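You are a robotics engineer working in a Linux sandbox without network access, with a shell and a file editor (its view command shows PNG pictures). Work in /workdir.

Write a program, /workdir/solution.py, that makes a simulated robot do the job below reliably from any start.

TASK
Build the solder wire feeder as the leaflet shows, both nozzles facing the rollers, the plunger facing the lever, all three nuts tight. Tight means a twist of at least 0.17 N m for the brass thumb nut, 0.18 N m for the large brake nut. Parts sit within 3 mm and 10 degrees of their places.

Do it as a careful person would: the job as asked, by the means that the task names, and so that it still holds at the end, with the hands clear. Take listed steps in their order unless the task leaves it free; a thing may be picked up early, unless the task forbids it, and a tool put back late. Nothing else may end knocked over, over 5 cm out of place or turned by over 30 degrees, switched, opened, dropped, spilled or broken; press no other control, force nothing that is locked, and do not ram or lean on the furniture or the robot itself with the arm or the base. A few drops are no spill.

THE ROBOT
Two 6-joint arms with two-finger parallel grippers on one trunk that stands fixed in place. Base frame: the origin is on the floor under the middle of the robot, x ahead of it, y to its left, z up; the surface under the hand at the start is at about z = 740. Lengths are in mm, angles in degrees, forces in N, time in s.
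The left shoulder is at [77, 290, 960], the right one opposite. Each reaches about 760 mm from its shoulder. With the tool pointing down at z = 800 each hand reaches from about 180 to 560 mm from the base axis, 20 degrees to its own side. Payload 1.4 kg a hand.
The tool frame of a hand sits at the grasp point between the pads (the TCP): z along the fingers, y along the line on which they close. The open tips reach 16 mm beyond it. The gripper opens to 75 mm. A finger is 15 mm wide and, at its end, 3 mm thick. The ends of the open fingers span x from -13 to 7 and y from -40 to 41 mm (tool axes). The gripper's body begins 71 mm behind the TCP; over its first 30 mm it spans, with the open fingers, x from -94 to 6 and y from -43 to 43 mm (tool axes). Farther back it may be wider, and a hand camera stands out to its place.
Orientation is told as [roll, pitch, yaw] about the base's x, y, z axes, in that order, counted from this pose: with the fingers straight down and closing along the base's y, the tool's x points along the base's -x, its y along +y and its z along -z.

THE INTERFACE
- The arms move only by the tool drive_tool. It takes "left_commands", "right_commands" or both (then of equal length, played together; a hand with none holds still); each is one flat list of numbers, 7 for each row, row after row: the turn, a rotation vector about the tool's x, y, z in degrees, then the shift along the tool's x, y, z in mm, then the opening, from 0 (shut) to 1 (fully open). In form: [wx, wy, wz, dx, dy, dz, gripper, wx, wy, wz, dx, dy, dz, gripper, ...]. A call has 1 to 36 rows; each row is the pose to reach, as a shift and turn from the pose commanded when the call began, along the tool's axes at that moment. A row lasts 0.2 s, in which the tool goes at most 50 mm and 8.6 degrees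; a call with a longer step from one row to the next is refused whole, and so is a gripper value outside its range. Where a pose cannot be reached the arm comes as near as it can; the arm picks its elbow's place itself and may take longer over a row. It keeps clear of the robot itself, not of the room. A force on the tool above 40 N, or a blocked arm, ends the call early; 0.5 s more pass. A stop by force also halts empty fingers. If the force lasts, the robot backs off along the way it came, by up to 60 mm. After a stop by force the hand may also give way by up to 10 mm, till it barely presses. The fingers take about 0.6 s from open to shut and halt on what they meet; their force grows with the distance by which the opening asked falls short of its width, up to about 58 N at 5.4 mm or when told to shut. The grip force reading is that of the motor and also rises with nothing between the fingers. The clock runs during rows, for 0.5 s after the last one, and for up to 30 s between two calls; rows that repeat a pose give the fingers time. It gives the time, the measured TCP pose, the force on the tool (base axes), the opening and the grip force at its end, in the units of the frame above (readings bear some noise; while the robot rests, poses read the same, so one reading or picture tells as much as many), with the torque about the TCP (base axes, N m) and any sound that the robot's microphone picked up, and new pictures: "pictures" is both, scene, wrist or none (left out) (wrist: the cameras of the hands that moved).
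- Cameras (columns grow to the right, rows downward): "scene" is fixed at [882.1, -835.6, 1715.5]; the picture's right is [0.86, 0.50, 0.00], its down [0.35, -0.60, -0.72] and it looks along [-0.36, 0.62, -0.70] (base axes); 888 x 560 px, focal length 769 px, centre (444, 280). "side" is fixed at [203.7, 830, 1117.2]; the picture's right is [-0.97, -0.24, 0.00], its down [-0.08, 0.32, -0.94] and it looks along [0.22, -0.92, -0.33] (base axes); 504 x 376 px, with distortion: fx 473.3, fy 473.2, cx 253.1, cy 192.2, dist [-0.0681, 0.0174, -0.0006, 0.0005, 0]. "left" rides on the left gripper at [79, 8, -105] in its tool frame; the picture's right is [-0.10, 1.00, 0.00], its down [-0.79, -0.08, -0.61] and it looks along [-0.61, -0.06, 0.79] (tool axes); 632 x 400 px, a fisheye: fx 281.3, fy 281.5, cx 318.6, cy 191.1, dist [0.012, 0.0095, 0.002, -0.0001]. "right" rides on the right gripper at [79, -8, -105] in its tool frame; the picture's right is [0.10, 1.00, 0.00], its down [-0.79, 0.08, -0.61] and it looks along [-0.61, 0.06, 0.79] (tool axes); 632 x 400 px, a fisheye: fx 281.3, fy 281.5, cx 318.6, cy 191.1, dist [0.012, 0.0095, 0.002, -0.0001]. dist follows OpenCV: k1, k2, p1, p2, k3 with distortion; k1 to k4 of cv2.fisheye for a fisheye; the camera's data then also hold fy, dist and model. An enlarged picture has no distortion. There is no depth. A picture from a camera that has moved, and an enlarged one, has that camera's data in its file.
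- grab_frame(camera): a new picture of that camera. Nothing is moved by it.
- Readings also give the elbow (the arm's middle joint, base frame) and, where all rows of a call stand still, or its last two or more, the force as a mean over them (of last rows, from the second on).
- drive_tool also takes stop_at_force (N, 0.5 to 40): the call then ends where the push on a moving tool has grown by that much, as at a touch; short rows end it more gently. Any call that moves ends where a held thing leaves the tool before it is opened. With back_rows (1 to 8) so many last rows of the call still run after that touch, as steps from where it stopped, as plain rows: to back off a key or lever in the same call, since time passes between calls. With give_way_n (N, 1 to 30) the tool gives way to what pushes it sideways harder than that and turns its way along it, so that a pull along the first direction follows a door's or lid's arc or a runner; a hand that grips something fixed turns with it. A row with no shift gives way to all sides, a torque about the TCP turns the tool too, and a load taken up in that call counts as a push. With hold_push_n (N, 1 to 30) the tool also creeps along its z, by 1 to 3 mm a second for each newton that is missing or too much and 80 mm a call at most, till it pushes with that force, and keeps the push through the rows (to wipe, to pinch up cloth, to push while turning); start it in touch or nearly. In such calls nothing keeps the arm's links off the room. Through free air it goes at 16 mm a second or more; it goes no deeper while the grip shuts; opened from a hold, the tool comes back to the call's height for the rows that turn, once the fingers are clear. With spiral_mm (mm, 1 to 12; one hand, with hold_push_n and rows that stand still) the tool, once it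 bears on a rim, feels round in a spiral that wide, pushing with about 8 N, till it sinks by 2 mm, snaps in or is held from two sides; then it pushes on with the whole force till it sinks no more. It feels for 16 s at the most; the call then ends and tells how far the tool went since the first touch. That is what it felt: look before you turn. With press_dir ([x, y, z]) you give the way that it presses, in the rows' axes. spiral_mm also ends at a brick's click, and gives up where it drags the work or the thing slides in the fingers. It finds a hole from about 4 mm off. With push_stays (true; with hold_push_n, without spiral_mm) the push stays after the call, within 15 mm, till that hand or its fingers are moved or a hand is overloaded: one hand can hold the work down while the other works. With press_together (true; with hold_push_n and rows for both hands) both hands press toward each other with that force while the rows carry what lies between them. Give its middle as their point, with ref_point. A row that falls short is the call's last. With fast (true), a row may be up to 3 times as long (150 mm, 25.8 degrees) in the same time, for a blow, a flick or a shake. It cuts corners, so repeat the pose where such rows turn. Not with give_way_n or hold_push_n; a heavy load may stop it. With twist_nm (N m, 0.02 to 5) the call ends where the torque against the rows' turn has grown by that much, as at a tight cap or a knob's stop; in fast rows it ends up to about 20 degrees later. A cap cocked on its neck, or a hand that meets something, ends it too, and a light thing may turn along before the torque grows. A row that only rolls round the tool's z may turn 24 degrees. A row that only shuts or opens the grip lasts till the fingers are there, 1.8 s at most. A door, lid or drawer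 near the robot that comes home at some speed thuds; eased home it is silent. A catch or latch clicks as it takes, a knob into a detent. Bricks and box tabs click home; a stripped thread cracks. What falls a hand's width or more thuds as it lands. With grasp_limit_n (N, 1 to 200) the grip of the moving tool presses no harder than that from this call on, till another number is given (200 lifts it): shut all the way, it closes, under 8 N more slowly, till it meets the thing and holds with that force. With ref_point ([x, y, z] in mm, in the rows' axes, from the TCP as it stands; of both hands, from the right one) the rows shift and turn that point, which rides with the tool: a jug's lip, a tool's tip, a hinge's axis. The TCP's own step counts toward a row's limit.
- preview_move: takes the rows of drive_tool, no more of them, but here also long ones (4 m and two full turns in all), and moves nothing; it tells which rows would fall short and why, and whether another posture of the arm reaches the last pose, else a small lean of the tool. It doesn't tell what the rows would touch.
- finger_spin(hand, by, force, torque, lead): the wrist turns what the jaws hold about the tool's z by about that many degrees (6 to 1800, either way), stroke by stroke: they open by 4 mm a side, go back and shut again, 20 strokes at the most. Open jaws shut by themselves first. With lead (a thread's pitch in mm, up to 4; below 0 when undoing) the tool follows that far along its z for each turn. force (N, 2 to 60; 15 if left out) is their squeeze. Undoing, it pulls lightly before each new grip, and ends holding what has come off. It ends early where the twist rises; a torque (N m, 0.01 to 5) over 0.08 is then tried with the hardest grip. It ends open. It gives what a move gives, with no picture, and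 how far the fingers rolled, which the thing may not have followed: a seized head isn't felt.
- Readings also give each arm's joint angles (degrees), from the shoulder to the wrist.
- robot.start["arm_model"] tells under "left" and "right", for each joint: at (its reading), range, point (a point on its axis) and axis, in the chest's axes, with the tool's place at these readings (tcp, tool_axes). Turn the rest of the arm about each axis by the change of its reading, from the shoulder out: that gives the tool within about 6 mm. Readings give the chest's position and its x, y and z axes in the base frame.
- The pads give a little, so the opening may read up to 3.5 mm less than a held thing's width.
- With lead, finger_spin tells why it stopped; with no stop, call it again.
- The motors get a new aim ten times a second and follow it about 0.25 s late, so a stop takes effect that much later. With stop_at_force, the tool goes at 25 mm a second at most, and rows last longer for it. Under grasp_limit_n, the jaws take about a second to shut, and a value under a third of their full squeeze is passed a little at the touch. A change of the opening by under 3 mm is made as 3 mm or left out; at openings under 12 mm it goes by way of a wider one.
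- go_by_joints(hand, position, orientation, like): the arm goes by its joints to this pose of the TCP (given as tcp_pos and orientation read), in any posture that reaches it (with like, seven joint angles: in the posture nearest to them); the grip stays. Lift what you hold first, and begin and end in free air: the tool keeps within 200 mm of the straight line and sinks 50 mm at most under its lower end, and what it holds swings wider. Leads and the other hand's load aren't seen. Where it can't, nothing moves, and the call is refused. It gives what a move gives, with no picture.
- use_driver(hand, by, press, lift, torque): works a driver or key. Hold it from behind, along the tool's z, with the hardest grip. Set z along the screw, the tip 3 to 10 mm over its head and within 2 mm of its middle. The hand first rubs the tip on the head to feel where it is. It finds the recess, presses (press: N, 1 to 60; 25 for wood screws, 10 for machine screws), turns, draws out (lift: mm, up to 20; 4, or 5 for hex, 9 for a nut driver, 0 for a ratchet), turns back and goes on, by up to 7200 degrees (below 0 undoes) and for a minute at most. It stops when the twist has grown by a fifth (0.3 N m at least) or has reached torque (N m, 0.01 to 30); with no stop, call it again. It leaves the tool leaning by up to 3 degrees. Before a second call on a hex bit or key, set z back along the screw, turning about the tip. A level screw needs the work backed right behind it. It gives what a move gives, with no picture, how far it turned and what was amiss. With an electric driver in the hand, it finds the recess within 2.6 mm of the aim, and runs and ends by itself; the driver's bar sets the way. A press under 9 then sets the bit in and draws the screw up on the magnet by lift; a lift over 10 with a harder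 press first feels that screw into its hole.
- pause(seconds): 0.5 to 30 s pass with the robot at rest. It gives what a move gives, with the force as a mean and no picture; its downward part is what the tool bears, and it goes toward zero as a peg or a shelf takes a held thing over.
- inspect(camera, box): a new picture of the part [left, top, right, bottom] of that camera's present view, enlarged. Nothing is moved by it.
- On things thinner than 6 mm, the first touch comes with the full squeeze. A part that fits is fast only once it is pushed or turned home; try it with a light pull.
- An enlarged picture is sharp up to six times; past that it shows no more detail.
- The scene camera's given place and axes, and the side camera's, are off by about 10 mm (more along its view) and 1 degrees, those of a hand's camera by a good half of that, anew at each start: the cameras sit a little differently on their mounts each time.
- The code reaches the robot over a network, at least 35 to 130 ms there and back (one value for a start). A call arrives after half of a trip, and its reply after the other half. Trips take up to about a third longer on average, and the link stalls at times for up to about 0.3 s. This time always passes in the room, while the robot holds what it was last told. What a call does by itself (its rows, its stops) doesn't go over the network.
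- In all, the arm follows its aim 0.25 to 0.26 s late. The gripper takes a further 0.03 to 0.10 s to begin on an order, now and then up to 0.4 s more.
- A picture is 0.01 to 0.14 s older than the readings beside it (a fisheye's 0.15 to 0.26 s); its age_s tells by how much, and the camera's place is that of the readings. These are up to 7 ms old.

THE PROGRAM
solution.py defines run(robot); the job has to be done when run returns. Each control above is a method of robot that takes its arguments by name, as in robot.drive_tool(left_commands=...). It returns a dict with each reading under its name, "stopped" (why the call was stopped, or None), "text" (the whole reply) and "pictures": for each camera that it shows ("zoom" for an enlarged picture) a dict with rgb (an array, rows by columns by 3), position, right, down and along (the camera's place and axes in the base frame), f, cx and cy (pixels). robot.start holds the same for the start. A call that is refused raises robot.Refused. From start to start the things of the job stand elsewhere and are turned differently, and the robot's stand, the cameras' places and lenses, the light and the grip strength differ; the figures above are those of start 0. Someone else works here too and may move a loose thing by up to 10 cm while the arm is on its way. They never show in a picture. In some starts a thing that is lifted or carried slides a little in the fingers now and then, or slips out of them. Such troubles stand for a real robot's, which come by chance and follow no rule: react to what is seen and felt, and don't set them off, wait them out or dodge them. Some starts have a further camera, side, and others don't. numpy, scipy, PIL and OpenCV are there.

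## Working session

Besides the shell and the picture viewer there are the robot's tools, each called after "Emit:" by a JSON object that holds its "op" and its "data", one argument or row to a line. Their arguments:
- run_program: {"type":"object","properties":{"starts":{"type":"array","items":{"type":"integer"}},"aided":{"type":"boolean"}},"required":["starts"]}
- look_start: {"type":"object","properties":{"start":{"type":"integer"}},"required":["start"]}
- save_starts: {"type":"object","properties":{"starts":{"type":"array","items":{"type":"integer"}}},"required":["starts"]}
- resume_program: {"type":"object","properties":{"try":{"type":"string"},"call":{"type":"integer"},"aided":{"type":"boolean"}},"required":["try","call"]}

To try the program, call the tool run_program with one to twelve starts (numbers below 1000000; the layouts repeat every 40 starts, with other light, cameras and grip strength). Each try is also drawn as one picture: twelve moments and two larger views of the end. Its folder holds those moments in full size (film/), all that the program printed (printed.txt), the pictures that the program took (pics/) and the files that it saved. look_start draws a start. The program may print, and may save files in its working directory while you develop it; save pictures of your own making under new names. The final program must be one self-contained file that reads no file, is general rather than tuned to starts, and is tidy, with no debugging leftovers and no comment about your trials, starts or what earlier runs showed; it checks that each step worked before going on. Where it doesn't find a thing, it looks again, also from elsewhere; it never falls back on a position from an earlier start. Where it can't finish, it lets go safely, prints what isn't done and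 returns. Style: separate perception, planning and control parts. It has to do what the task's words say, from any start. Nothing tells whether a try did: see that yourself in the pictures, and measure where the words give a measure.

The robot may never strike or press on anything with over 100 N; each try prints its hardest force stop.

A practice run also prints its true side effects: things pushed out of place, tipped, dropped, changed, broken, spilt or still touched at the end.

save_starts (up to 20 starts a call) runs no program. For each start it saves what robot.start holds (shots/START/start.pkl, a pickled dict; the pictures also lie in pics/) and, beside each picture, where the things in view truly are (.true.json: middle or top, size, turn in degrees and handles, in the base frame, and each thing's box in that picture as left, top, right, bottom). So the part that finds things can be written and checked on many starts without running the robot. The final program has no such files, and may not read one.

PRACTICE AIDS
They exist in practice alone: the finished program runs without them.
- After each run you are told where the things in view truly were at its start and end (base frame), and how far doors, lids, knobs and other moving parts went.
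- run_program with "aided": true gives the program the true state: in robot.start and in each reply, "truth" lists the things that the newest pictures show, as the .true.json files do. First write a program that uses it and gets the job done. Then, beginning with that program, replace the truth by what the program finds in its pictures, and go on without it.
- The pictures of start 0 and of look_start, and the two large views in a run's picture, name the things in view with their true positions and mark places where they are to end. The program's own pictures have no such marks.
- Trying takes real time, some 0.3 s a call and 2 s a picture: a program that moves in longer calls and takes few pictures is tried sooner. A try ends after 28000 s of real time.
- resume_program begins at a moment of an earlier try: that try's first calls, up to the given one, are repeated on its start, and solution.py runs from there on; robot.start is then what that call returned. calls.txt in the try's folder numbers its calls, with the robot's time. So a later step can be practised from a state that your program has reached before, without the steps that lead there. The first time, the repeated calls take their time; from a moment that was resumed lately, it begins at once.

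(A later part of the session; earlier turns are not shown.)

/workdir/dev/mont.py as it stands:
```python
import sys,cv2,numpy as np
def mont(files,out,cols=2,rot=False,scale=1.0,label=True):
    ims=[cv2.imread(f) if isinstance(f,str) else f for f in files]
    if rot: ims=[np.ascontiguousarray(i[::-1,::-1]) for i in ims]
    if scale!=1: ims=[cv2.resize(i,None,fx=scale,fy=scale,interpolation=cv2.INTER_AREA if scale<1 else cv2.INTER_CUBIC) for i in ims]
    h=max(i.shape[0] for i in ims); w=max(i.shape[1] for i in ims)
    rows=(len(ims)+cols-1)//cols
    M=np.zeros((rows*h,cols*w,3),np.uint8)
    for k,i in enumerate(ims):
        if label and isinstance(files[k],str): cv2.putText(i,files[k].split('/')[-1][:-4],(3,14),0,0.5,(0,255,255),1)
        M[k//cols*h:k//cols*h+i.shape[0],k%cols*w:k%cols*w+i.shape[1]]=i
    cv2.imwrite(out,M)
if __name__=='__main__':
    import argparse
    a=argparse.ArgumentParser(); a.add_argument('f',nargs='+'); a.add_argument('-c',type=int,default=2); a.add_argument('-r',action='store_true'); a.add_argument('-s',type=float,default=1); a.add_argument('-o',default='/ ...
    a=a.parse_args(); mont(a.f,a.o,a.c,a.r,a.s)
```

```bash
cd /workdir; for s in 4 5 7; do echo "== $s"; grep -v "fit#" runs/021_start$s/log.txt | cut -c1-170 | sed -n '/step 9/,$p' | grep -v "reached\|seen\|turned\|File\|~~" | head -70; done
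```

```text
== 4
[847 1237s 1894r] ===== step 9 brass nut checkpoint 847
[847 1237s 1894r] leg left w25 tilt10 tip[0. 0. 6.] final=True cost2.00 to[409. 118. 806.] q[ -7.  40. 102.  30.  90.   4.]->[26. 34. 95. 42. 89.  1.] None
[852 1248s 1904r] closed [0.61 0.45 1.01 0.12 0.31 0.33] 23.60 [2.7 0.7 4. ]
[854 1250s 1908r] grasp [-0.35 -0.05 -0.32 -0.34  0.49 -0.34]
[857 1255s 1915r] seat [-1.57 -3.89 17.72 -0.22  0.1  -0.24] slide [ 0.26 -0.02  0.35  0.39  0.51  0.28]
[860 1259s 1920r] plunge 0 [-0.08  0.44 -0.16  0.08 -0.19  0.02] [ 1.3 -0.5 13.8]
[862 1262s 1924r] plunge 1 [-1.11  0.46 -0.21  0.09  0.3   0.02] [ 2.3 -0.2 11.1]
[864 1264s 1928r] plunge 2 [-0.99  0.44 -0.1   0.09  0.21  0.02] [ 1.3  0.2 12.5]
[866 1267s 1932r] plunge 3 [-1.6   0.43 -0.21  0.08  0.3   0.04] [ 1.  -0.3 13.8]
[869 1268s 1938r] seat [-0.9   1.85  9.62  0.02 -0.18  0.05] slide [ 0.26 -0.03  0.33  0.38  0.53  0.28]
[871 1271s 1941r] plunge 4 [-1.94  0.14 -1.19 -0.08  0.27  0.21] [-3.8  0.8  8.2]
[873 1274s 1945r] plunge 5 [-0.47 -0.26 -2.59  0.03  0.38  0.03] [ 1.  -1.6  7.5]
[879 1282s 1959r] seated [-0.44  0.03  6.16  0.18  0.49  0.  ] eye [-62.24  83.42 149.65]
[879 1282s 1959r] stroke left 220 10.00
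[929 1391s 2108r]   TEXT drive_tool stopped in row 6 (left hand): the torque grew by the amount asked; the commanded pose is now the measured one
[935 1399s 2119r] tighten 9.00 [-0.11 -0.32  0.36] [-5.9  2.1  0.1] 23.60
[936 1400s 2122r] tighten 12.00 [0.16 0.22 0.36] [ 3.  -4.4 -0.5] 23.60
[937 1401s 2127r] tighten 15.00 [0.11 0.28 0.44] [ 3.2 -3.1  1.1] 23.60
[938 1402s 2130r] tighten 18.00 [0.09 0.2  0.51] [ 3.2 -3.  -0.6] 23.60
[942 1406s 2138r] seated [-0.25  0.09 -0.43  0.05  0.09 -0.  ] eye [ 90.47 -50.72 143.68]
[942 1406s 2138r] ===== step 10 brass nut checkpoint 942
[942 1406s 2138r] leg left w25 tilt10 tip[0. 0. 6.] final=True cost2.02 to[455.  -9. 806.] q[-15.  40. 101.  30.  89.  -4.]->[36. 61. 47. 64. 90.  1.] None
[948 1416s 2150r] closed [-0.52  1.4  -0.14 -0.69  0.05  0.22] 23.60 [ 3.9  1.4 -0.5]
[950 1418s 2154r] grasp [ 0.43  0.21  0.83  1.03  0.14 -0.1 ]
[953 1424s 2165r] seat [ 1.05 -2.59 17.46 -0.2  -0.32 -0.02] slide [-0.65 -0.22 -0.6  -0.99  0.2   0.27]
[956 1428s 2170r] plunge 0 [-1.41 -0.15 -0.68  0.   -0.    0.06] [ 5.5 -3.   5.4]
[958 1430s 2174r] plunge 1 [-2.77 -0.08 -1.06  0.03  0.64  0.01] [ 2.2 -1.1  8.5]
[960 1433s 2179r] plunge 2 [-2.59 -0.08 -0.61  0.02  0.29  0.01] [ 5.3 -3.4  5.9]
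[962 1435s 2184r] plunge 3 [-2.98 -0.07 -1.36  0.03  0.63  0.01] [-6.6  4.2  7.1]
[965 1442s 2199r]   TEXT drive_tool heard: thud
[968 1444s 2205r] PRINT the brass nut is not in its place; trying again
[2320 3219s 6082r] Traceback (most recent call last):
    (experiment if 'experiment' in globals() else _run)(_Robot(robot))
    fitter.fit(step)
    return _fit(self, step)
    raise Setback(f"the {thing.kind.name} could not be fitted")
<run_path>.Setback: the brass nut could not be fitted

== 5
[345 522s 840r] ===== step 9 brass nut checkpoint 345
[345 522s 840r] leg left w25 tilt10 tip[0. 0. 6.] final=True cost2.00 to[377. -60. 806.] q[  6.  39. 102.  28.  89.  -3.]->[49. 53. 61. 55. 89. -2.] None
[351 538s 857r] closed [-1.15 -0.13 -0.48  0.19 -0.42  0.19] 23.60 [0.8 1.3 3.2]
[353 540s 861r] grasp [ 1.76  0.2   1.8   0.47  0.23 -0.22]
[356 545s 872r] seat [ 0.72 -4.24 16.26 -0.11  0.04 -0.04] slide [-2.21 -0.06 -1.24 -0.42  0.27  0.3 ]
[358 548s 875r] plunge 0 [ 0.04  0.65 -0.87  0.08  0.07 -0.47] [ 3.  -2.3  9. ]
[360 550s 879r] plunge 1 [-1.28  0.32 -1.18  0.01  0.36 -0.15] [ 2.1 -2.5  9.9]
[362 552s 883r] plunge 2 [-0.65 -0.02 -0.87  0.01  0.16 -0.12] [-2.5  2.1  6.9]
[364 555s 887r] plunge 3 [-2.2  -0.11 -1.37 -0.    0.31 -0.12] [ 2.4 -2.4 10. ]
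[370 563s 906r] seated [-0.02  0.11  6.55 -0.06  0.24 -0.  ] eye [-38.21  90.96 143.78]
[370 563s 906r] stroke left 215 10.00
[392 612s 971r]   TEXT drive_tool left hand out of reach, approached as far as the arm can: row 1 (row 1: the arm can't take that pose from this posture; short by 0.0 mm 
[439 702s 1105r] tighten 9.00 [0.16 0.27 0.09] [-2.9  3.3  0.7] 23.30
[440 703s 1108r] tighten 18.00 [-0.04 -0.08  0.13] [-4.8  5.1 -1.1] 23.30
[441 704s 1111r] tighten 26.00 [0.28 0.2  0.19] [ 4.1 -4.9  6.1] 23.30
[442 706s 1115r] tighten 32.50 [0.28 0.21 0.28] [ 4.3 -2.8  6. ] 23.30
[443 707s 1118r] tighten 36.75 [0.08 0.13 0.32] [ 1.8 -1.1  6.6] 23.30
[444 708s 1120r] tighten 40.00 [0.23 0.11 0.28] [ 2.4 -3.6  7.9] 23.10
[445 709s 1124r] tighten 44.25 [0.22 0.09 0.37] [ 3.4 -3.8  6.9] 23.10
[446 710s 1127r] tighten 47.25 [-0.04  0.02  0.39] [-4.3  5.4  2.5] 23.10
[447 712s 1130r] tighten 50.25 [ 0.17 -0.02  0.45] [ 2.1 -2.6  6.4] 23.10
[448 713s 1133r] tighten 53.25 [-0.2  -0.06  0.5 ] [-3.9  6.8  2.2] 23.10
[452 716s 1140r] seated [ 0.06 -0.32  0.22 -0.11 -0.08 -0.  ] eye [  9.92 -95.68 137.11]
[452 716s 1140r] ===== step 10 brass nut checkpoint 452
[452 716s 1140r] leg right w25 tilt38 tip[0. 0. 8.] final=True cost2.69 to[ 410. -190.  806.] q[52. 71. 49. 24. 91. -2.]->[ 17.  10. 138.  -5.  89.  -4.] None
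[460 737s 1157r] closed [-1.23  0.12 -0.   -0.01 -0.27  0.  ] 23.50 [2.6 3.4 4.1]
[462 739s 1161r] grasp [ 0.48  0.05  1.59  0.06 -0.36  0.  ]
[465 744s 1171r] seat [-0.6  -2.1  16.58  0.17  0.1  -0.04] slide [-1.2   0.02 -1.09 -0.06 -0.34  0.04]
[467 748s 1174r] plunge 0 [-0.93 -0.42 -2.67 -0.12  0.32 -0.2 ] [-6.5 -4.7 14.3]
[473 755s 1192r] seated [ 0.01  0.05  5.44 -0.17 -0.14 -0.  ] eye [-132.21  -46.21   95.57]
[473 755s 1192r] stroke right 220 10.00
[526 859s 1366r]   TEXT drive_tool stopped in row 8 (right hand): the torque grew by the amount asked; the commanded pose is now the measured one
[531 866s 1379r] tighten 9.00 [-0.07 -0.04  0.18] [-3.8 -1.9  0. ] 23.50
[532 868s 1384r] tighten 15.75 [ 0.04 -0.29  0.29] [-5.1 -1.6 -1.4] 23.50
[533 869s 1388r] tighten 19.75 [-0.07 -0.27  0.39] [-0.7 -0.5 -4.2] 23.50
[534 870s 1391r] tighten 22.75 [-0.03 -0.27  0.37] [-0.3 -1.5  0. ] 23.50
[535 871s 1396r] tighten 25.75 [-0.14 -0.08  0.45] [-1.   0.2  0. ] 23.50
[536 872s 1400r] tighten 28.75 [0.11 0.24 0.47] [ 3.8 -1.   0. ] 23.50
[540 875s 1407r] seated [ 0.09  0.05  0.17 -0.2  -0.13 -0.  ] eye [ 98.6   23.23 144.23]
[540 875s 1407r] ===== step 11 brake disc checkpoint 540
[540 875s 1407r] leg left w40 tilt10 tip[0. 0. 3.] final=True cost2.00 to[416.   5. 774.] q[  5.  23. 131.  15.  88.  -4.]->[40. 51. 73. 45. 89. -1.] None
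[546 890s 1421r] closed [-1.27 -0.41  0.94  0.04 -0.11 -0.27] 38.20 [-0.2  0.1  3.7]
[548 892s 1425r] grasp [ 1.24  0.13 -0.51  0.54  0.61  0.26]
[551 897s 1434r] seat [-3.62 -3.12 69.91 -0.36  0.19 -0.35] slide [-1.35 -0.16  0.8  -0.56  0.62 -0.17]
[554 901s 1439r] plunge 0 [-2.39  0.73 -1.19  0.23  0.35 -0.04] [ 2.  -1.3 12.7]
[556 903s 1443r] plunge 1 [-1.72  0.68 -1.27  0.22  0.2  -0.04] [ 1.4 -0.8 15.8]
[558 906s 1447r] plunge 2 [-1.46  0.38 -0.88  0.12  0.2  -0.07] [ 1.7 -1.2 13.1]
[560 908s 1451r] plunge 3 [-1.57  0.73 -2.15 -0.15  0.06  0.03] [ 1.5 -0.7 16.5]
[563 909s 1457r] seat [ 0.73  3.35 60.64  0.09  0.21  0.08] slide [-1.38 -0.11  0.78 -0.53  0.63 -0.17]
[566 913s 1462r] plunge 4 [-2.16 -0.42 -1.58 -0.01  0.24 -0.05] [ 1.9 -1.9 13.6]
[568 915s 1466r] plunge 5 [-1.53 -0.22 -1.26 -0.01  0.13 -0.03] [ 1.8 -2.  12.6]
[570 918s 1470r] plunge 6 [-2.97  0.24 -1.92 -0.01  0.39  0.03] [ 0.2 -1.6 13.7]
[573 921s 1475r] plunge 7 [-1.88 -1.11 -1.29 -0.18  0.33 -0.09] [ 1.1 -2.  12.6]
[576 922s 1480r] seat [-0.34 -0.63 63.43  0.17 -0.03 -0.09] slide [-1.33 -0.08  0.64 -0.51  0.57 -0.17]
[578 925s 1484r] plunge 8 [-1.66  1.21 -1.87 -0.05  0.33  0.18] [ 1.6 -0.9 13.4]
[582 930s 1491r] plunge 9 [-2.42 -0.08 -2.41 -0.04  0.19  0.01] [ 2.5 -0.8 11.9]
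[585 933s 1495r] plunge 10 [ 0.4  -1.04 -6.21 -0.03  0.33 -0.12] [0.6 0.7 2.1]
[586 938s 1504r] down False [-0.36  0.15 -1.36 -0.02  0.05  0.06] [-0.6 -0.7  5.8]
[591 943s 1512r] seated [-0.65  0.21 -0.44 -0.04  0.04 -0.  ] eye [-66.89 -72.   132.48]
[591 943s 1512r] ===== step 12 spool checkpoint 591
[591 943s 1512r] leg left w52 tilt10 tip[ 0.  0. 19.] final=True cost2.00 to[417.   4. 783.] q[ -6.  38. 101.  31.  90.   3.]->[40. 49. 70. 50. 89. -1.] None
[597 954s 1523r] closed [-0.24  0.07  0.18  0.03 -0.05 -0.05] 50.50 [-0.1 -0.9  3.7]
[599 956s 1527r] grasp [ 0.02  0.3  -0.07  0.76  0.38  0.05]
[602 961s 1537r] seat [-2.49 -2.11 61.29 -0.51  0.19  0.25] slide [-0.28 -0.2   0.13 -0.74  0.36  0.08]
[605 965s 1542r] plunge 0 [-0.41  0.34 -1.04  0.06  0.01 -0.04] [-3.3  5.   8.8]
[608 968s 1546r] plunge 1 [-1.37  0.31 -1.23  0.06 -0.07 -0.04] [ 2.5 -1.5 14.1]
[610 971s 1550r] plunge 2 [-1.22  0.31 -1.24  0.06 -0.07 -0.04] [ 2.5 -1.1 13.5]
[612 973s 1554r] plunge 3 [-1.67  0.3  -0.79  0.05  0.26 -0.04] [ 1.  -1.6 13.3]
[615 974s 1560r] seat [ 0.52  1.98 53.75  0.3  -0.1  -0.02] slide [-0.27 -0.18  0.11 -0.71  0.3   0.08]
[617 977s 1563r] plunge 4 [-2.22  0.25 -1.87  0.    0.21  0.03] [ 1.4 -0.9 13.5]
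== 7
[416 702s 984r] ===== step 9 brass nut checkpoint 416
[416 702s 984r] leg left w25 tilt20 tip[0. 0. 7.] final=True cost2.11 to[486.  13. 806.] q[-8. 55. 72. 31. 90. -0.]->[36. 50. 67. 42. 89. -2.] None
[423 716s 997r] closed [-0.32  0.23  0.25 -0.3  -0.14 -0.01] 23.20 [-2.5  0.3  1.4]
[425 717s 1001r] grasp [ 0.49 -0.03  0.27  1.11  0.01  0.12]
[428 723s 1011r] seat [-3.18 -3.78 18.15  0.11  0.15 -0.13] slide [-0.52 -0.47 -0.18 -1.09 -0.02  0.27]
[431 728s 1016r] plunge 0 [-0.21  0.45 -0.78  0.13 -0.   -0.41] [ 1.4  0.7 10.4]
[433 730s 1021r] plunge 1 [-0.63  0.14 -0.58  0.    0.19 -0.08] [1.4 0.  8.6]
[435 732s 1025r] plunge 2 [-1.08  0.14 -0.27 -0.01  0.29  0.01] [ 1.6 -1.7 10.5]
[437 735s 1029r] plunge 3 [-0.87  0.46 -0.69  0.03  0.44  0.04] [-3.7  1.   6.6]
[440 736s 1037r] seat [-0.05  2.88  9.2  -0.02  0.24  0.06] slide [-0.5  -0.42 -0.17 -1.06 -0.03  0.26]
[442 740s 1041r] plunge 4 [-0.61 -0.17 -3.02 -0.01  0.37  0.  ] [-2.7  3.4  2.1]
[448 748s 1057r] seated [ 0.18  0.08  5.82  0.05  0.04 -0.  ] eye [ 92.78  70.66 126.57]
[448 748s 1057r] stroke left 160 20.00
[516 878s 1289r]   TEXT drive_tool stopped in row 3 (left hand): the torque grew by the amount asked; the commanded pose is now the measured one
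[520 884s 1300r] tighten 9.00 [0.14 0.12 0.52] [ 5.  -6.4  2.3] 23.80
[524 888s 1308r] seated [ 0.03 -0.01  0.15 -0.    0.04 -0.  ] eye [-117.74   -9.4   117.85]
[524 888s 1308r] ===== step 10 brass nut checkpoint 524
[524 888s 1308r] leg left w25 tilt30 tip[0. 0. 7.] final=True cost2.37 to[588. 102. 806.] q[-2. 52. 82. 15. 88. -4.]->[23. 53. 65. 31. 93.  4.] None
[530 899s 1321r] closed [ 0.49  0.    0.28  0.01 -0.1  -0.08] 23.80 [3.6 0.3 0.9]
[532 901s 1325r] grasp [-0.22 -0.12  0.36  0.32  0.32  0.06]
[535 905s 1336r] seat [-2.63 -4.63 17.96  0.5   0.23 -0.56] slide [-0.09 -0.25 -0.44 -0.3   0.3   0.1 ]
[537 909s 1342r] plunge 0 [-0.84 -0.11 -0.62 -0.13  0.08  0.14] [-1.  -0.5 10.1]
[540 912s 1351r] plunge 1 [-1.76 -0.04 -1.26 -0.14  0.02  0.13] [-0.4  0.5 10.9]
[546 920s 1367r] PRINT the brass nut is not in its place; trying again
[1381 2360s 3329r] Traceback (most recent call last):
    (experiment if 'experiment' in globals() else _run)(_Robot(robot))
    fitter.fit(step)
    return _fit(self, step)
    raise Setback(f"the {thing.kind.name} could not be fitted")
<run_path>.Setback: the brass nut could not be fitted
```

```bash
cd /workdir; sed -n '1,/step 0/p' runs/021_start4/log.txt | cut -c1-100 | awk '{$3="";print}' | head -90 | paste - - | column -t -s$'\t' | cut -c1-150; echo; sed -n '1,/step 0/p' runs/021_start5/log.txt | cut -c1-100 | awk '{$3="";print}' | tail -32 | paste - - | column -t -s$'\t'
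```

```text
bash: column: command not found
bash: column: command not found
```

```bash
cd /workdir; cat src/d_edges.py; cat src/c_kinematics.py
```

```text
# =============================================================================
# Perception: fitting the edges of known shapes to pictures
# =============================================================================

class Picture:
    """An undistorted picture; poses given to it are in the camera's frame."""

    DIRECTIONS = 8

    def __init__(self, data):
        self.rgb = np.asarray(data["rgb"])
        self.smooth = cv2.GaussianBlur(self.rgb.astype(np.float32), (0, 0), 0.7)
        self.f = data["f"]
        self.centre = np.array([data["cx"], data["cy"]]) - 0.5
        self.size = np.array(self.rgb.shape[1::-1])

    def project(self, points):
        return self.f * points[..., :2] / np.maximum(points[..., 2:], 1.0) + self.centre

    def rays(self, pixels):
        flat = (np.asarray(pixels, float) - self.centre) / self.f
        return np.concatenate([flat, np.ones_like(flat[..., :1])], axis=-1)

    def shows(self, pixels, border=3):
        return ((pixels > border) & (pixels < self.size - 1 - border)).all(-1)

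    def colours(self, pixels):
        return cv2.remap(self.smooth, pixels.astype(np.float32), None, cv2.INTER_LINEAR,
                         borderMode=cv2.BORDER_REPLICATE)

    def cells(self, pixels):
        whole = np.clip(np.rint(pixels), 0, self.size - 1).astype(int)
        return whole[..., 1], whole[..., 0]

    @cached_property
    def hsv(self):
        return cv2.cvtColor(cv2.blur(self.smooth, (3, 3)) / 255, cv2.COLOR_RGB2HSV)

    def has_colour(self, pixels, colour):
        (low, high), hsv = np.transpose(colour), self.hsv[self.cells(pixels)]
        hsv[..., 0] = (hsv[..., 0] - low[0]) % 360 + low[0]
        return ((hsv >= low) & (hsv <= high + 1e-3)).all(-1) & self.shows(pixels)

    @cached_property
    def edge_map(self):
        """For each direction and pixel, the nearest edge pixel of about that direction."""
        soft = cv2.GaussianBlur(self.smooth, (0, 0), 0.8)
        dx, dy = (cv2.Sobel(soft, cv2.CV_32F, *order) for order in ((1, 0), (0, 1)))
        level = max(22.0, 4.0 * np.median(np.hypot(dx, dy)[::4, ::4]))
        rows, columns = np.nonzero(cv2.Canny(dx.astype(np.int16), dy.astype(np.int16), level, 1.7 * level, None, True))
        dx, dy = dx[rows, columns], dy[rows, columns]
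        heading = np.degrees(np.arctan2(2 * (dx * dy).sum(1), (dx * dx - dy * dy).sum(1))) / 2 + 90
        nearest = np.empty((self.DIRECTIONS, *self.rgb.shape[:2], 2), np.int16)
        for k in range(self.DIRECTIONS):
            chosen = np.abs(wrap(heading - k * 180 / self.DIRECTIONS, 180)) < 21
            blank = np.ones(self.rgb.shape[:2], np.uint8)
            blank[rows[chosen], columns[chosen]] = 0
            labels = cv2.distanceTransformWithLabels(blank, cv2.DIST_L2, 3, labelType=cv2.DIST_LABEL_PIXEL)[1]
            nearest[k] = np.vstack([(-999, -999), np.c_[columns, rows][chosen]]).astype(np.int16)[labels]
        return nearest

    def nearest_edge(self, pixels, along):
        direction = np.rint(np.arctan2(along[..., 1], along[..., 0]) * self.DIRECTIONS / np.pi).astype(int)
        return self.edge_map[(direction % self.DIRECTIONS, *self.cells(pixels))]


class Outline:
    """The edge samples of a shape that one picture shows, a few pixels apart."""

    STEP = 0.5

    def __init__(self, picture, shape, pose, blockers=(), spacing=4.0, most=900):
        self.picture = picture
        eye = inv(pose)[:3, 3]
        index = shape.facing(eye)
        pixels = picture.project(apply(pose, shape.samples[index, :3]))
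        ahead = picture.project(apply(pose, shape.samples[index, :3] + shape.samples[index, 3:6])) - pixels
        length = norm(ahead, axis=1) * picture.shows(pixels)
        keep = np.flatnonzero(np.diff(np.cumsum(length) // max(spacing, length.sum() / most), prepend=0) > 0)
        keep = keep[~shape.hides(eye, shape.samples[index[keep], :3], -0.06)]
        for other, other_pose, margin in blockers:
            into = inv(other_pose) @ pose
            keep = keep[~other.hides(apply(into, eye), apply(into, shape.samples[index[keep], :3]), margin)]
        self.index = index[keep]
        self.points = shape.samples[self.index, :3]
        self.weight = shape.samples[self.index, 13]
        self.pixels = pixels[keep]
        self.along = ahead[keep] / length[keep, None]
        self.normal = self.along[:, ::-1] * (1, -1)

    def __len__(self):
        return len(self.index)

    def contrast(self, reach):
        """Offsets along the normals, and how clear an edge of the right direction lies at each."""
        offsets = np.arange(-np.ceil(reach) - 1.5, np.ceil(reach) + 1.6, self.STEP)
        line = self.pixels[:, None] + offsets[:, None] * self.normal[:, None]
        before, middle, after = (self.picture.colours(line + k * self.along[:, None]) for k in (-1.5, 0, 1.5))
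        mean = (before + middle + after) / 3
        across = norm(mean[:, 2:] - mean[:, :-2], axis=2)
        lengthwise = norm(after - before, axis=2)[:, 1:-1] / 3
        return offsets[1:-1], np.maximum(across - lengthwise, 0)

    def match(self, spread):
        """Find the likeliest edge near each sample, given its spread in pixels."""
        offsets, contrast = self.contrast(min(2.5 * spread.max(), 60))
        low, mid, high = contrast[:, :-2], contrast[:, 1:-1], contrast[:, 2:]
        offsets = offsets[1:-1]
        wide = cv2.dilate(contrast, np.ones((1, 11), np.uint8))[:, 1:-1]
        peak = (mid > low) & (mid >= high) & (mid > 2.0) & (mid > 0.45 * wide)
        peak &= np.abs(offsets) <= 2.5 * spread[:, None]
        score = peak * mid / (mid + 15) * np.exp(-0.5 * (offsets / spread[:, None]) ** 2)
        best = score.argmax(1)
        low, mid, high, found = (a[np.arange(len(best)), best] for a in (low, mid, high, peak))
        fraction = 0.5 * (low - high) / np.minimum(low - 2 * mid + high, -1e-6)
        self.edge = self.pixels + (found * (offsets[best] + self.STEP * fraction))[:, None] * self.normal
        self.trust = found * mid ** 2 / (mid ** 2 + 30)

    def misfit(self, pose):
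        return ((self.edge - self.picture.project(apply(pose, self.points))) * self.normal).sum(1)

    def slopes(self, pose):
        """Pixels that each sample moves along its normal for a twist in the shape's frame."""
        p = apply(pose, self.points)
        inward = -(self.normal * p[..., :2]).sum(-1, keepdims=True) / p[..., 2:]
        pull = np.concatenate([self.normal + 0 * inward, inward], -1) * self.picture.f / p[..., 2:] @ pose[..., :3, :3]
        return np.concatenate([pull, np.radians(np.cross(self.points, pull))], -1)


@dataclass
class Fit:
    pose: np.ndarray
    support: float = 0.0                # share of the expected edges that were found
    count: int = 0
    information: np.ndarray = None      # what the pictures alone tell about a twist from the pose,
    pull: np.ndarray = None             # as a quadratic and a linear term


def fit_edges(pictures, shape, guess, doubt, blockers=(), start=None, search=None, rounds=7):
    """Refine a pose. doubt is the guess's spread and search that of the start, as covariances."""
    search = doubt if search is None else search
    pose, stiffness = guess if start is None else start, inv(doubt)
    for narrowing in np.r_[0.6 ** np.arange(rounds - 2), 0, 0]:
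        outlines = [o for o in (Outline(p, shape, pose, blockers) for p in pictures) if len(o) > 3]
        if not outlines:
            return Fit(pose)
        spreads = []
        for outline in outlines:
            slopes = outline.slopes(pose)
            spreads.append(np.hypot(narrowing * np.sqrt((slopes @ search * slopes).sum(1)), 1.2))
            outline.match(spreads[-1])
        spread = np.concatenate(spreads)
        trust = np.concatenate([o.trust for o in outlines])
        worth = np.concatenate([o.weight for o in outlines])
        for width in (1.0, 0.6, 0.4, 0.35, 0.35):
            misfit = np.concatenate([o.misfit(pose) for o in outlines])
            slopes = np.vstack([o.slopes(pose) for o in outlines])
            weight = trust * worth / (1 + (misfit / (width * spread)) ** 2) ** 1.5 / (0.5 + 0.4 * spread) ** 2
            information, pull = slopes.T @ (slopes * weight[:, None]), slopes.T @ (weight * misfit)
            change = np.linalg.solve(information + stiffness, pull - stiffness @ to_twist(inv(guess) @ pose))
            pose = pose @ from_twist(change)
    agrees = (np.abs(misfit) < 1.0) & (trust > 0.2)
    return Fit(pose, float(worth @ agrees / worth.sum()), int(agrees.sum()), information, pull - information @ change)


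def snap(picture, shape, guess, doubt, blockers, tries):
    """Draw many poses around a guess onto the nearest edges. Gives their scores and the poses."""
    outline = Outline(picture, shape, guess, blockers, 2.0, 80 + 15 * len(shape.solids))
    if len(outline) < 12:
        return np.zeros(1), guess[None]
    twists = np.random.default_rng(0).multivariate_normal(np.zeros(6), doubt, tries, method="cholesky")
    twists[0] = 0
    poses, stiffness = guess @ from_twist(twists), inv(doubt)
    fine = 1.0 + 0.2 * picture.f / norm(guess[:3, 3])
    coarse = max(0.04 * norm(np.ptp(outline.pixels, axis=0)), 2 * fine)
    for width in np.geomspace(coarse, fine, 9):
        pixels = picture.project(apply(poses, outline.points))
        gap = picture.nearest_edge(pixels, outline.along) - pixels
        weight = outline.weight / (1 + (gap * gap).sum(-1) / width ** 2) ** 2 / width ** 2
        slopes = outline.slopes(poses)
        weighted = (slopes * weight[..., None]).swapaxes(1, 2)
        pull = weighted @ (gap * outline.normal).sum(-1, keepdims=True) - stiffness @ twists[..., None]
        poses = poses @ from_twist(np.linalg.solve(weighted @ slopes + stiffness, pull)[..., 0])
        twists = to_twist(inv(guess) @ poses)
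    pixels = picture.project(apply(poses, outline.points))
    gap = picture.nearest_edge(pixels, outline.along) - pixels
    scores = np.exp(-0.5 * (gap * gap).sum(-1) / fine ** 2) @ outline.weight / (outline.weight.sum() + 3)
    return scores - 0.002 * (twists @ stiffness * twists).sum(1), poses


def locate(pictures, shape, guesses, doubt, blockers=(), tries=40, finalists=3):
    """The best fit of a shape near any of the guesses; the first picture leads the search."""
    found = [(score, pose, guess) for guess in guesses
             for score, pose in zip(*snap(pictures[0], shape, guess, doubt, blockers, tries))]
    found.sort(key=lambda item: -item[0])
    fits, starts = [], []
    for score, pose, guess in found:
        if len(fits) == finalists or score < found[0][0] - 0.15:
            break
        if all(norm(pose[:3, 3] - p[:3, 3]) > 2 or norm(pose[:3, :3] - p[:3, :3]) > 0.3 for p in starts):
            starts.append(pose)
            fits.append(fit_edges(pictures, shape, guess, doubt, blockers, pose, spread_of(0.4, 0.4, 0.1, 0.1), 4))
    return max(fits, key=lambda fit: fit.support)


def scan(picture, kind, plane, xs, ys, count):
    """Poses of a kind standing on a plane, best first, at which its top face matches the picture."""
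    samples = kind.shape.samples
    rim = samples[(np.abs(samples[:, 2] - kind.top) < 0.01) & (np.abs(samples[:, 5]) < 0.01)]
    run = np.cumsum(norm(rim[:, 3:6], axis=1))
    rim = rim[np.searchsorted(run, np.linspace(0, run[-1], 32, endpoint=False))]
    reach = norm(rim[:, :2], axis=1).max()
    step = max(1.5, reach / 18)
    grid = np.stack(np.meshgrid(np.arange(*xs, step), np.arange(*ys, step), 0.0), -1).reshape(-1, 1, 3)
    spots = picture.project(apply(plane, grid + [(*spot, kind.top) for spot in kind.spots]))
    grid = grid[picture.has_colour(spots, kind.colour).mean(1) >= (0.5 if kind.symmetry else 0.75)]
    if not len(grid):
        return []
    yaws = np.arange(0, 180, np.degrees(1.5 * step / reach)) if kind.symmetry > 90 else [0]
    scores = []
    for yaw in yaws:
        pixels, ahead = (picture.project(apply(plane, grid + apply(rot_z(yaw), points)))
                         for points in (rim[:, :3], rim[:, :3] + rim[:, 3:6]))
        gap = norm(picture.nearest_edge(pixels, ahead - pixels) - pixels, axis=2)
        scores.append(np.exp(-0.5 * (gap / (0.7 * step * picture.f / apply(plane, grid)[..., 2] + 0.5)) ** 2).mean(1))
    best, scores, poses = np.argmax(scores, axis=0), np.max(scores, axis=0), []
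    while len(poses) < count and scores.max() > 0.35:
        k = scores.argmax()
        poses.append(shift(*grid[k, 0]) @ rot_z(yaws[best[k]]))
        scores[norm(grid[:, 0] - grid[k], axis=1) < max(8, reach / 4)] = 0
    return poses
# =============================================================================
# Kinematics of an arm; all functions take many postures at once
# =============================================================================

DOWN = np.diag([-1.0, 1.0, -1.0, 1.0])
UPPER_ARM, FOREARM, WRIST, HAND = 264.0, (-60, 0, 245), 74.73, (43.75, 0, 165.8)
STRAIGHT = np.degrees(np.arctan2(-FOREARM[0], FOREARM[2]))
LOWEST = np.array([-140, -80, STRAIGHT + 13, -86, 6, -116])
HIGHEST = np.array([165, 110, 165, 86, 174, 116])
FRICTION_LAG = np.array([0.08, 0.24, 0.14, 0.46, 0.52, 0.53])
BACKLASH = np.array([0.15, 0.03, 0.02, 0.03, 0.1, 0.06])


def shoulder(side):
    return np.array([59.76, 300.0 * side, 960.28])


def bearing(side, point):
    x, y = point[:2] - shoulder(side)[:2]
    return np.degrees(np.arctan2(y, x))


def pointing(yaw, tilt):
    """The tool's orientation, its fingers tilted from the vertical toward the heading yaw."""
    return rot_z(yaw) @ rot_y(-tilt) @ DOWN


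def forward(side, joints):
    q = np.moveaxis(joints, -1, 0)
    return (shift(*shoulder(side)) @ rot_z(-side * q[0]) @ shift(20) @ rot_y(q[1]) @ shift(z=UPPER_ARM)
            @ rot_y(q[2]) @ shift(*FOREARM) @ rot_y(q[3]) @ shift(z=WRIST)
            @ rot_x(side * (90 - q[4])) @ rot_z(-side * q[5]) @ shift(*HAND))


def inverse(side, tools, offsets=None):
    """Joint angles for tool poses. Given the joints' offsets from their readings, they stop at the limits."""
    def angle(y, x):
        return np.degrees(np.arctan2(y, x))

    lowest, highest = (LOWEST - 13, HIGHEST + 13) if offsets is None else (LOWEST + offsets, HIGHEST + offsets)
    x, y, z = np.moveaxis(tools[..., :3, 3] - tools[..., :3, :3] @ HAND - shoulder(side), -1, 0)
    heading = angle(y, x)
    axes = rot_z(-heading) @ tools
    pitch = angle(axes[..., 0, 2], axes[..., 2, 2]) % 360
    axes = rot_y(-pitch) @ axes
    out = np.hypot(x, y) - 20 - WRIST * np.sin(np.radians(pitch))
    up = z - WRIST * np.cos(np.radians(pitch))
    fore = norm(FOREARM)
    cosine = (out ** 2 + up ** 2 - UPPER_ARM ** 2 - fore ** 2) / (2 * UPPER_ARM * fore)
    bend = np.arccos(np.clip(cosine, -1, np.cos(np.radians(lowest[2] - STRAIGHT))))
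    lean = angle(out, up) - angle(fore * np.sin(bend), UPPER_ARM + fore * np.cos(bend))
    elbow = np.degrees(bend) + STRAIGHT
    joints = (-side * heading, lean, elbow, pitch - lean - elbow,
              90 - side * angle(-axes[..., 1, 2], axes[..., 2, 2]), -side * angle(-axes[..., 0, 1], axes[..., 0, 0]))
    return np.clip(np.stack(joints, -1), lowest, highest)


def joint_room(joints):
    """Degrees left before the nearest limit."""
    return np.minimum(joints - LOWEST, HIGHEST - joints).min(-1)


def sag(joints):
    """How far the arm's weight bends the joints beyond their readings."""
    q = np.radians(np.moveaxis(joints, -1, 0))
    pitch, none = q[1] + q[2] + q[3], 0 * q[0]
    return np.stack([none, 0.34 * np.sin(q[1]), none, 0.44 * np.sin(pitch), -0.2 * np.cos(q[4]) * np.cos(pitch), none], -1)
```

```bash
cd /workdir; for s in 4 5; do sed -n '1,/step 0/p' runs/021_start$s/log.txt | awk '{print $1,$4,$6,$7,$8}' | sed 's/fit//' | head -110 | tr '\n' ';' | fold -w 220; echo; echo; done
```

```text
[3 #1 other s=0.99 n=195;[4 #2 BASE s=0.95 n=474;[5 #3 BASE s=0.92 n=693;[7 #4 BASE s=0.88 n=785;[9 #5 BASE s=0.88 n=612;[13 #6 TRAY s=0.72 n=71;[14 #7 TRAY s=0.70 n=195;[16 #8 DRIVE s=0.50 n=58;[17 #9 DRIVE s=0.53 n=57;
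[18 #10 SPRING s=0.67 n=32;[19 #11 SPRING s=0.64 n=28;[20 #12 SPRING s=0.64 n=28;[21 #13 SPRING s=0.51 n=66;[21 #14 GUIDE s=0.55 n=35;[22 #15 GUIDE s=0.52 n=23;[23 #16 GUIDE s=0.51 n=30;[24 #17 GUIDE s=0.54 n=83;[24 #18 
GUIDE s=0.53 n=32;[25 #19 SLEEVE s=0.53 n=20;[26 #20 BRASS_NUT s=0.50 n=22;[27 #21 BRASS_NUT s=0.54 n=27;[28 #22 BRASS_NUT s=0.51 n=28;[29 #23 BRASS_NUT s=0.53 n=26;[30 #24 DISC s=0.51 n=37;[31 #25 COLLAR s=0.55 n=26;[32
 #26 COLLAR s=0.55 n=24;[33 #27 COLLAR s=0.64 n=30;[34 #28 COLLAR s=0.51 n=24;[35 #29 BRAKE_NUT s=0.55 n=52;[36 #30 BRAKE_NUT s=0.54 n=35;[37 #31 BRAKE_NUT s=0.51 n=25;[38 #32 BRAKE_NUT s=0.52 n=26;[42 #33 other s=1.00 n
=217;[43 #34 BASE s=0.37 n=328;[43 #35 BASE s=0.92 n=717;[45 #36 BASE s=0.30 n=252;[45 #37 BASE s=0.65 n=448;[47 #38 BASE s=0.63 n=395;[47 #39 BASE s=0.85 n=595;[51 #40 TRAY s=0.91 n=240;[52 #41 TRAY s=0.83 n=297;[54 #42
 DRIVE s=0.76 n=85;[55 #43 DRIVE s=0.74 n=230;[55 #44 LEVER s=0.90 n=117;[56 #45 LEVER s=0.98 n=431;[56 #46 SPRING s=0.92 n=36;[57 #47 SPRING s=0.94 n=137;[57 #48 PINCH s=1.00 n=76;[58 #49 PINCH s=1.00 n=211;[58 #50 GUID
E s=0.79 n=42;[59 #51 GUIDE s=0.51 n=85;[59 #52 GUIDE s=0.73 n=37;[60 #53 GUIDE s=0.56 n=92;[60 #54 GUIDE s=0.76 n=39;[61 #55 GUIDE s=0.55 n=91;[61 #56 GUIDE s=0.70 n=37;[62 #57 GUIDE s=0.56 n=94;[62 #58 GUIDE s=0.79 n=4
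2;[63 #59 GUIDE s=0.52 n=88;[63 #60 GUIDE s=0.73 n=37;[64 #61 GUIDE s=0.69 n=113;[64 #62 SLEEVE s=1.00 n=37;[65 #63 SLEEVE s=1.00 n=103;[65 #64 SLEEVE s=1.00 n=42;[66 #65 SLEEVE s=1.00 n=107;[69 #66 GUIDE s=0.91 n=48;[70
 #67 GUIDE s=0.88 n=93;[72 #68 COVER s=1.00 n=293;[73 #69 COVER s=0.99 n=428;[75 #70 BRASS_NUT s=0.61 n=17;[76 #71 BRASS_NUT s=0.59 n=17;[77 #72 BRASS_NUT s=0.50 n=15;[78 #73 BRASS_NUT s=0.58 n=22;[79 #74 BRASS_NUT s=0.5
6 n=24;[80 #75 BRASS_NUT s=0.50 n=25;[83 #76 BRASS_NUT s=0.54 n=21;[84 #77 BRASS_NUT s=0.56 n=21;[87 #78 BRASS_NUT s=0.63 n=21;[88 #79 BRASS_NUT s=0.55 n=15;[89 #80 BRASS_NUT s=0.52 n=27;[90 #81 BRASS_NUT s=0.52 n=19;[91
 #82 BRASS_NUT s=0.54 n=17;[94 #83 BRASS_NUT s=0.51 n=20;[95 #84 BRASS_NUT s=0.62 n=18;[96 #85 BRASS_NUT s=0.63 n=20;[97 #86 BRASS_NUT s=0.67 n=17;[98 #87 BRASS_NUT s=0.55 n=15;[99 #88 BRASS_NUT s=0.51 n=12;[100 #89 BRAS
S_NUT s=0.56 n=25;[103 #90 BRASS_NUT s=0.65 n=21;[104 #91 BRASS_NUT s=0.64 n=17;[105 #92 BRASS_NUT s=0.60 n=3;[106 #93 BRASS_NUT s=0.51 n=15;[106 #94 BRASS_NUT s=0.52 n=19;[107 #95 BRASS_NUT s=0.64 n=20;[108 #96 BRASS_NU
T s=0.51 n=20;[111 #97 BRASS_NUT s=0.66 n=18;[112 #98 BRASS_NUT s=0.57 n=11;[113 #99 BRASS_NUT s=0.66 n=18;[114 #100 BRASS_NUT s=0.76 n=21;[115 #101 BRASS_NUT s=0.55 n=19;[116 #102 BRASS_NUT s=0.56 n=14;[117 #103 BRASS_N
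UT s=0.58 n=24;[117 #104 BRASS_NUT s=0.76 n=19;[118 #105 BRASS_NUT s=0.65 n=18;[122 #106 BRASS_NUT s=0.62 n=23;[123 #107 BRASS_NUT s=0.62 n=23;[124 #108 BRASS_NUT s=0.60 n=22;[125 #109 BRASS_NUT s=0.58 n=22;[128 #110 BRA
SS_NUT s=0.55 n=22;

[3 #1 other s=1.00 n=213;[4 #2 BASE s=0.90 n=408;[5 #3 BASE s=0.95 n=628;[7 #4 BASE s=0.89 n=680;[9 #5 BASE s=0.93 n=623;[13 #6 TRAY s=1.00 n=209;[14 #7 TRAY s=1.00 n=274;[16 #8 DRIVE s=0.55 n=61;[17 #9 DRIVE s=0.54 n=33
;[18 #10 DRIVE s=0.61 n=34;[19 #11 DRIVE s=0.52 n=32;[20 #12 SLEEVE s=0.61 n=17;[21 #13 SLEEVE s=0.54 n=15;[22 #14 BRASS_NUT s=0.95 n=49;[23 #15 BRASS_NUT s=0.89 n=139;[23 #16 BRASS_NUT s=0.96 n=49;[24 #17 BRASS_NUT s=0.
91 n=142;[24 #18 DISC s=0.87 n=61;[25 #19 DISC s=0.96 n=192;[25 #20 SPOOL s=0.95 n=195;[26 #21 SPOOL s=0.90 n=543;[26 #22 COLLAR s=0.76 n=39;[27 #23 COLLAR s=0.95 n=132;[27 #24 BRAKE_NUT s=0.78 n=85;[28 #25 BRAKE_NUT s=0
.84 n=211;[31 #26 other s=0.99 n=196;[32 #27 BASE s=0.47 n=382;[32 #28 BASE s=0.93 n=721;[34 #29 BASE s=0.84 n=706;[36 #30 BASE s=0.91 n=610;[40 #31 TRAY s=0.98 n=173;[41 #32 TRAY s=0.99 n=271;[43 #33 DRIVE s=0.72 n=92;[
44 #34 DRIVE s=0.68 n=208;[44 #35 DRIVE s=0.73 n=95;[45 #36 LEVER s=0.99 n=141;[46 #37 LEVER s=0.99 n=445;[46 #38 SPRING s=0.88 n=37;[47 #39 SPRING s=0.89 n=150;[47 #40 PINCH s=1.00 n=72;[48 #41 PINCH s=1.00 n=194;[48 #4
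2 GUIDE s=0.85 n=39;[49 #43 GUIDE s=0.70 n=107;[49 #44 GUIDE s=0.70 n=30;[50 #45 GUIDE s=0.86 n=118;[50 #46 SLEEVE s=0.91 n=39;[51 #47 SLEEVE s=1.00 n=116;[51 #48 SLEEVE s=0.95 n=40;[52 #49 SLEEVE s=1.00 n=112;[55 #50 DR
IVE s=0.50 n=56;[56 #51 DRIVE s=0.50 n=43;[57 #52 DRIVE s=0.54 n=42;[60 #53 DRIVE s=0.51 n=38;[61 #54 DRIVE s=0.53 n=37;[62 #55 DRIVE s=0.54 n=38;[63 #56 DRIVE s=0.52 n=35;[66 #57 DRIVE s=0.51 n=39;[69 #58 DRIVE s=0.51 n
=35;[70 #59 DRIVE s=0.50 n=40;[73 #60 DRIVE s=0.52 n=28;[74 #61 DRIVE s=0.55 n=46;[75 #62 DRIVE s=0.54 n=30;[76 #63 DRIVE s=0.59 n=50;[77 #64 DRIVE s=0.57 n=20;[78 #65 DRIVE s=0.51 n=32;[81 #66 DRIVE s=0.70 n=33;[82 #67 
DRIVE s=0.52 n=32;[83 #68 DRIVE s=0.51 n=31;[84 #69 DRIVE s=0.52 n=102;[87 #70 DRIVE s=0.54 n=41;[88 #71 DRIVE s=0.51 n=40;[94 #72 DRIVE s=0.52 n=40;[95 #73 DRIVE s=0.51 n=38;[96 #74 DRIVE s=0.51 n=42;[97 #75 DRIVE s=0.5
1 n=42;[100 #76 DRIVE s=0.67 n=42;[101 #77 DRIVE s=0.51 n=51;[102 #78 DRIVE s=0.51 n=52;[106 #79 DRIVE s=0.54 n=35;[109 #80 DRIVE s=0.78 n=76;[110 #81 DRIVE s=0.86 n=237;[113 #82 COVER s=0.92 n=173;[114 #83 COVER s=0.98 
n=451;[114 ===== 0 drive roller;
```

```bash
cd /workdir; python3 dev/mont.py runs/021_start4/fits/{006,007,008,051,061,067,037}.jpg runs/021_start5/fits/{033,034,081,043,045}.jpg -c 4 -s 0.55; ls runs/021_start4/pics | head
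```

```text
000_left.json
000_left.png
000_right.json
000_right.png
000_scene.json
000_scene.png
000_side.json
000_side.png
004_zoom.json
004_zoom.png
```

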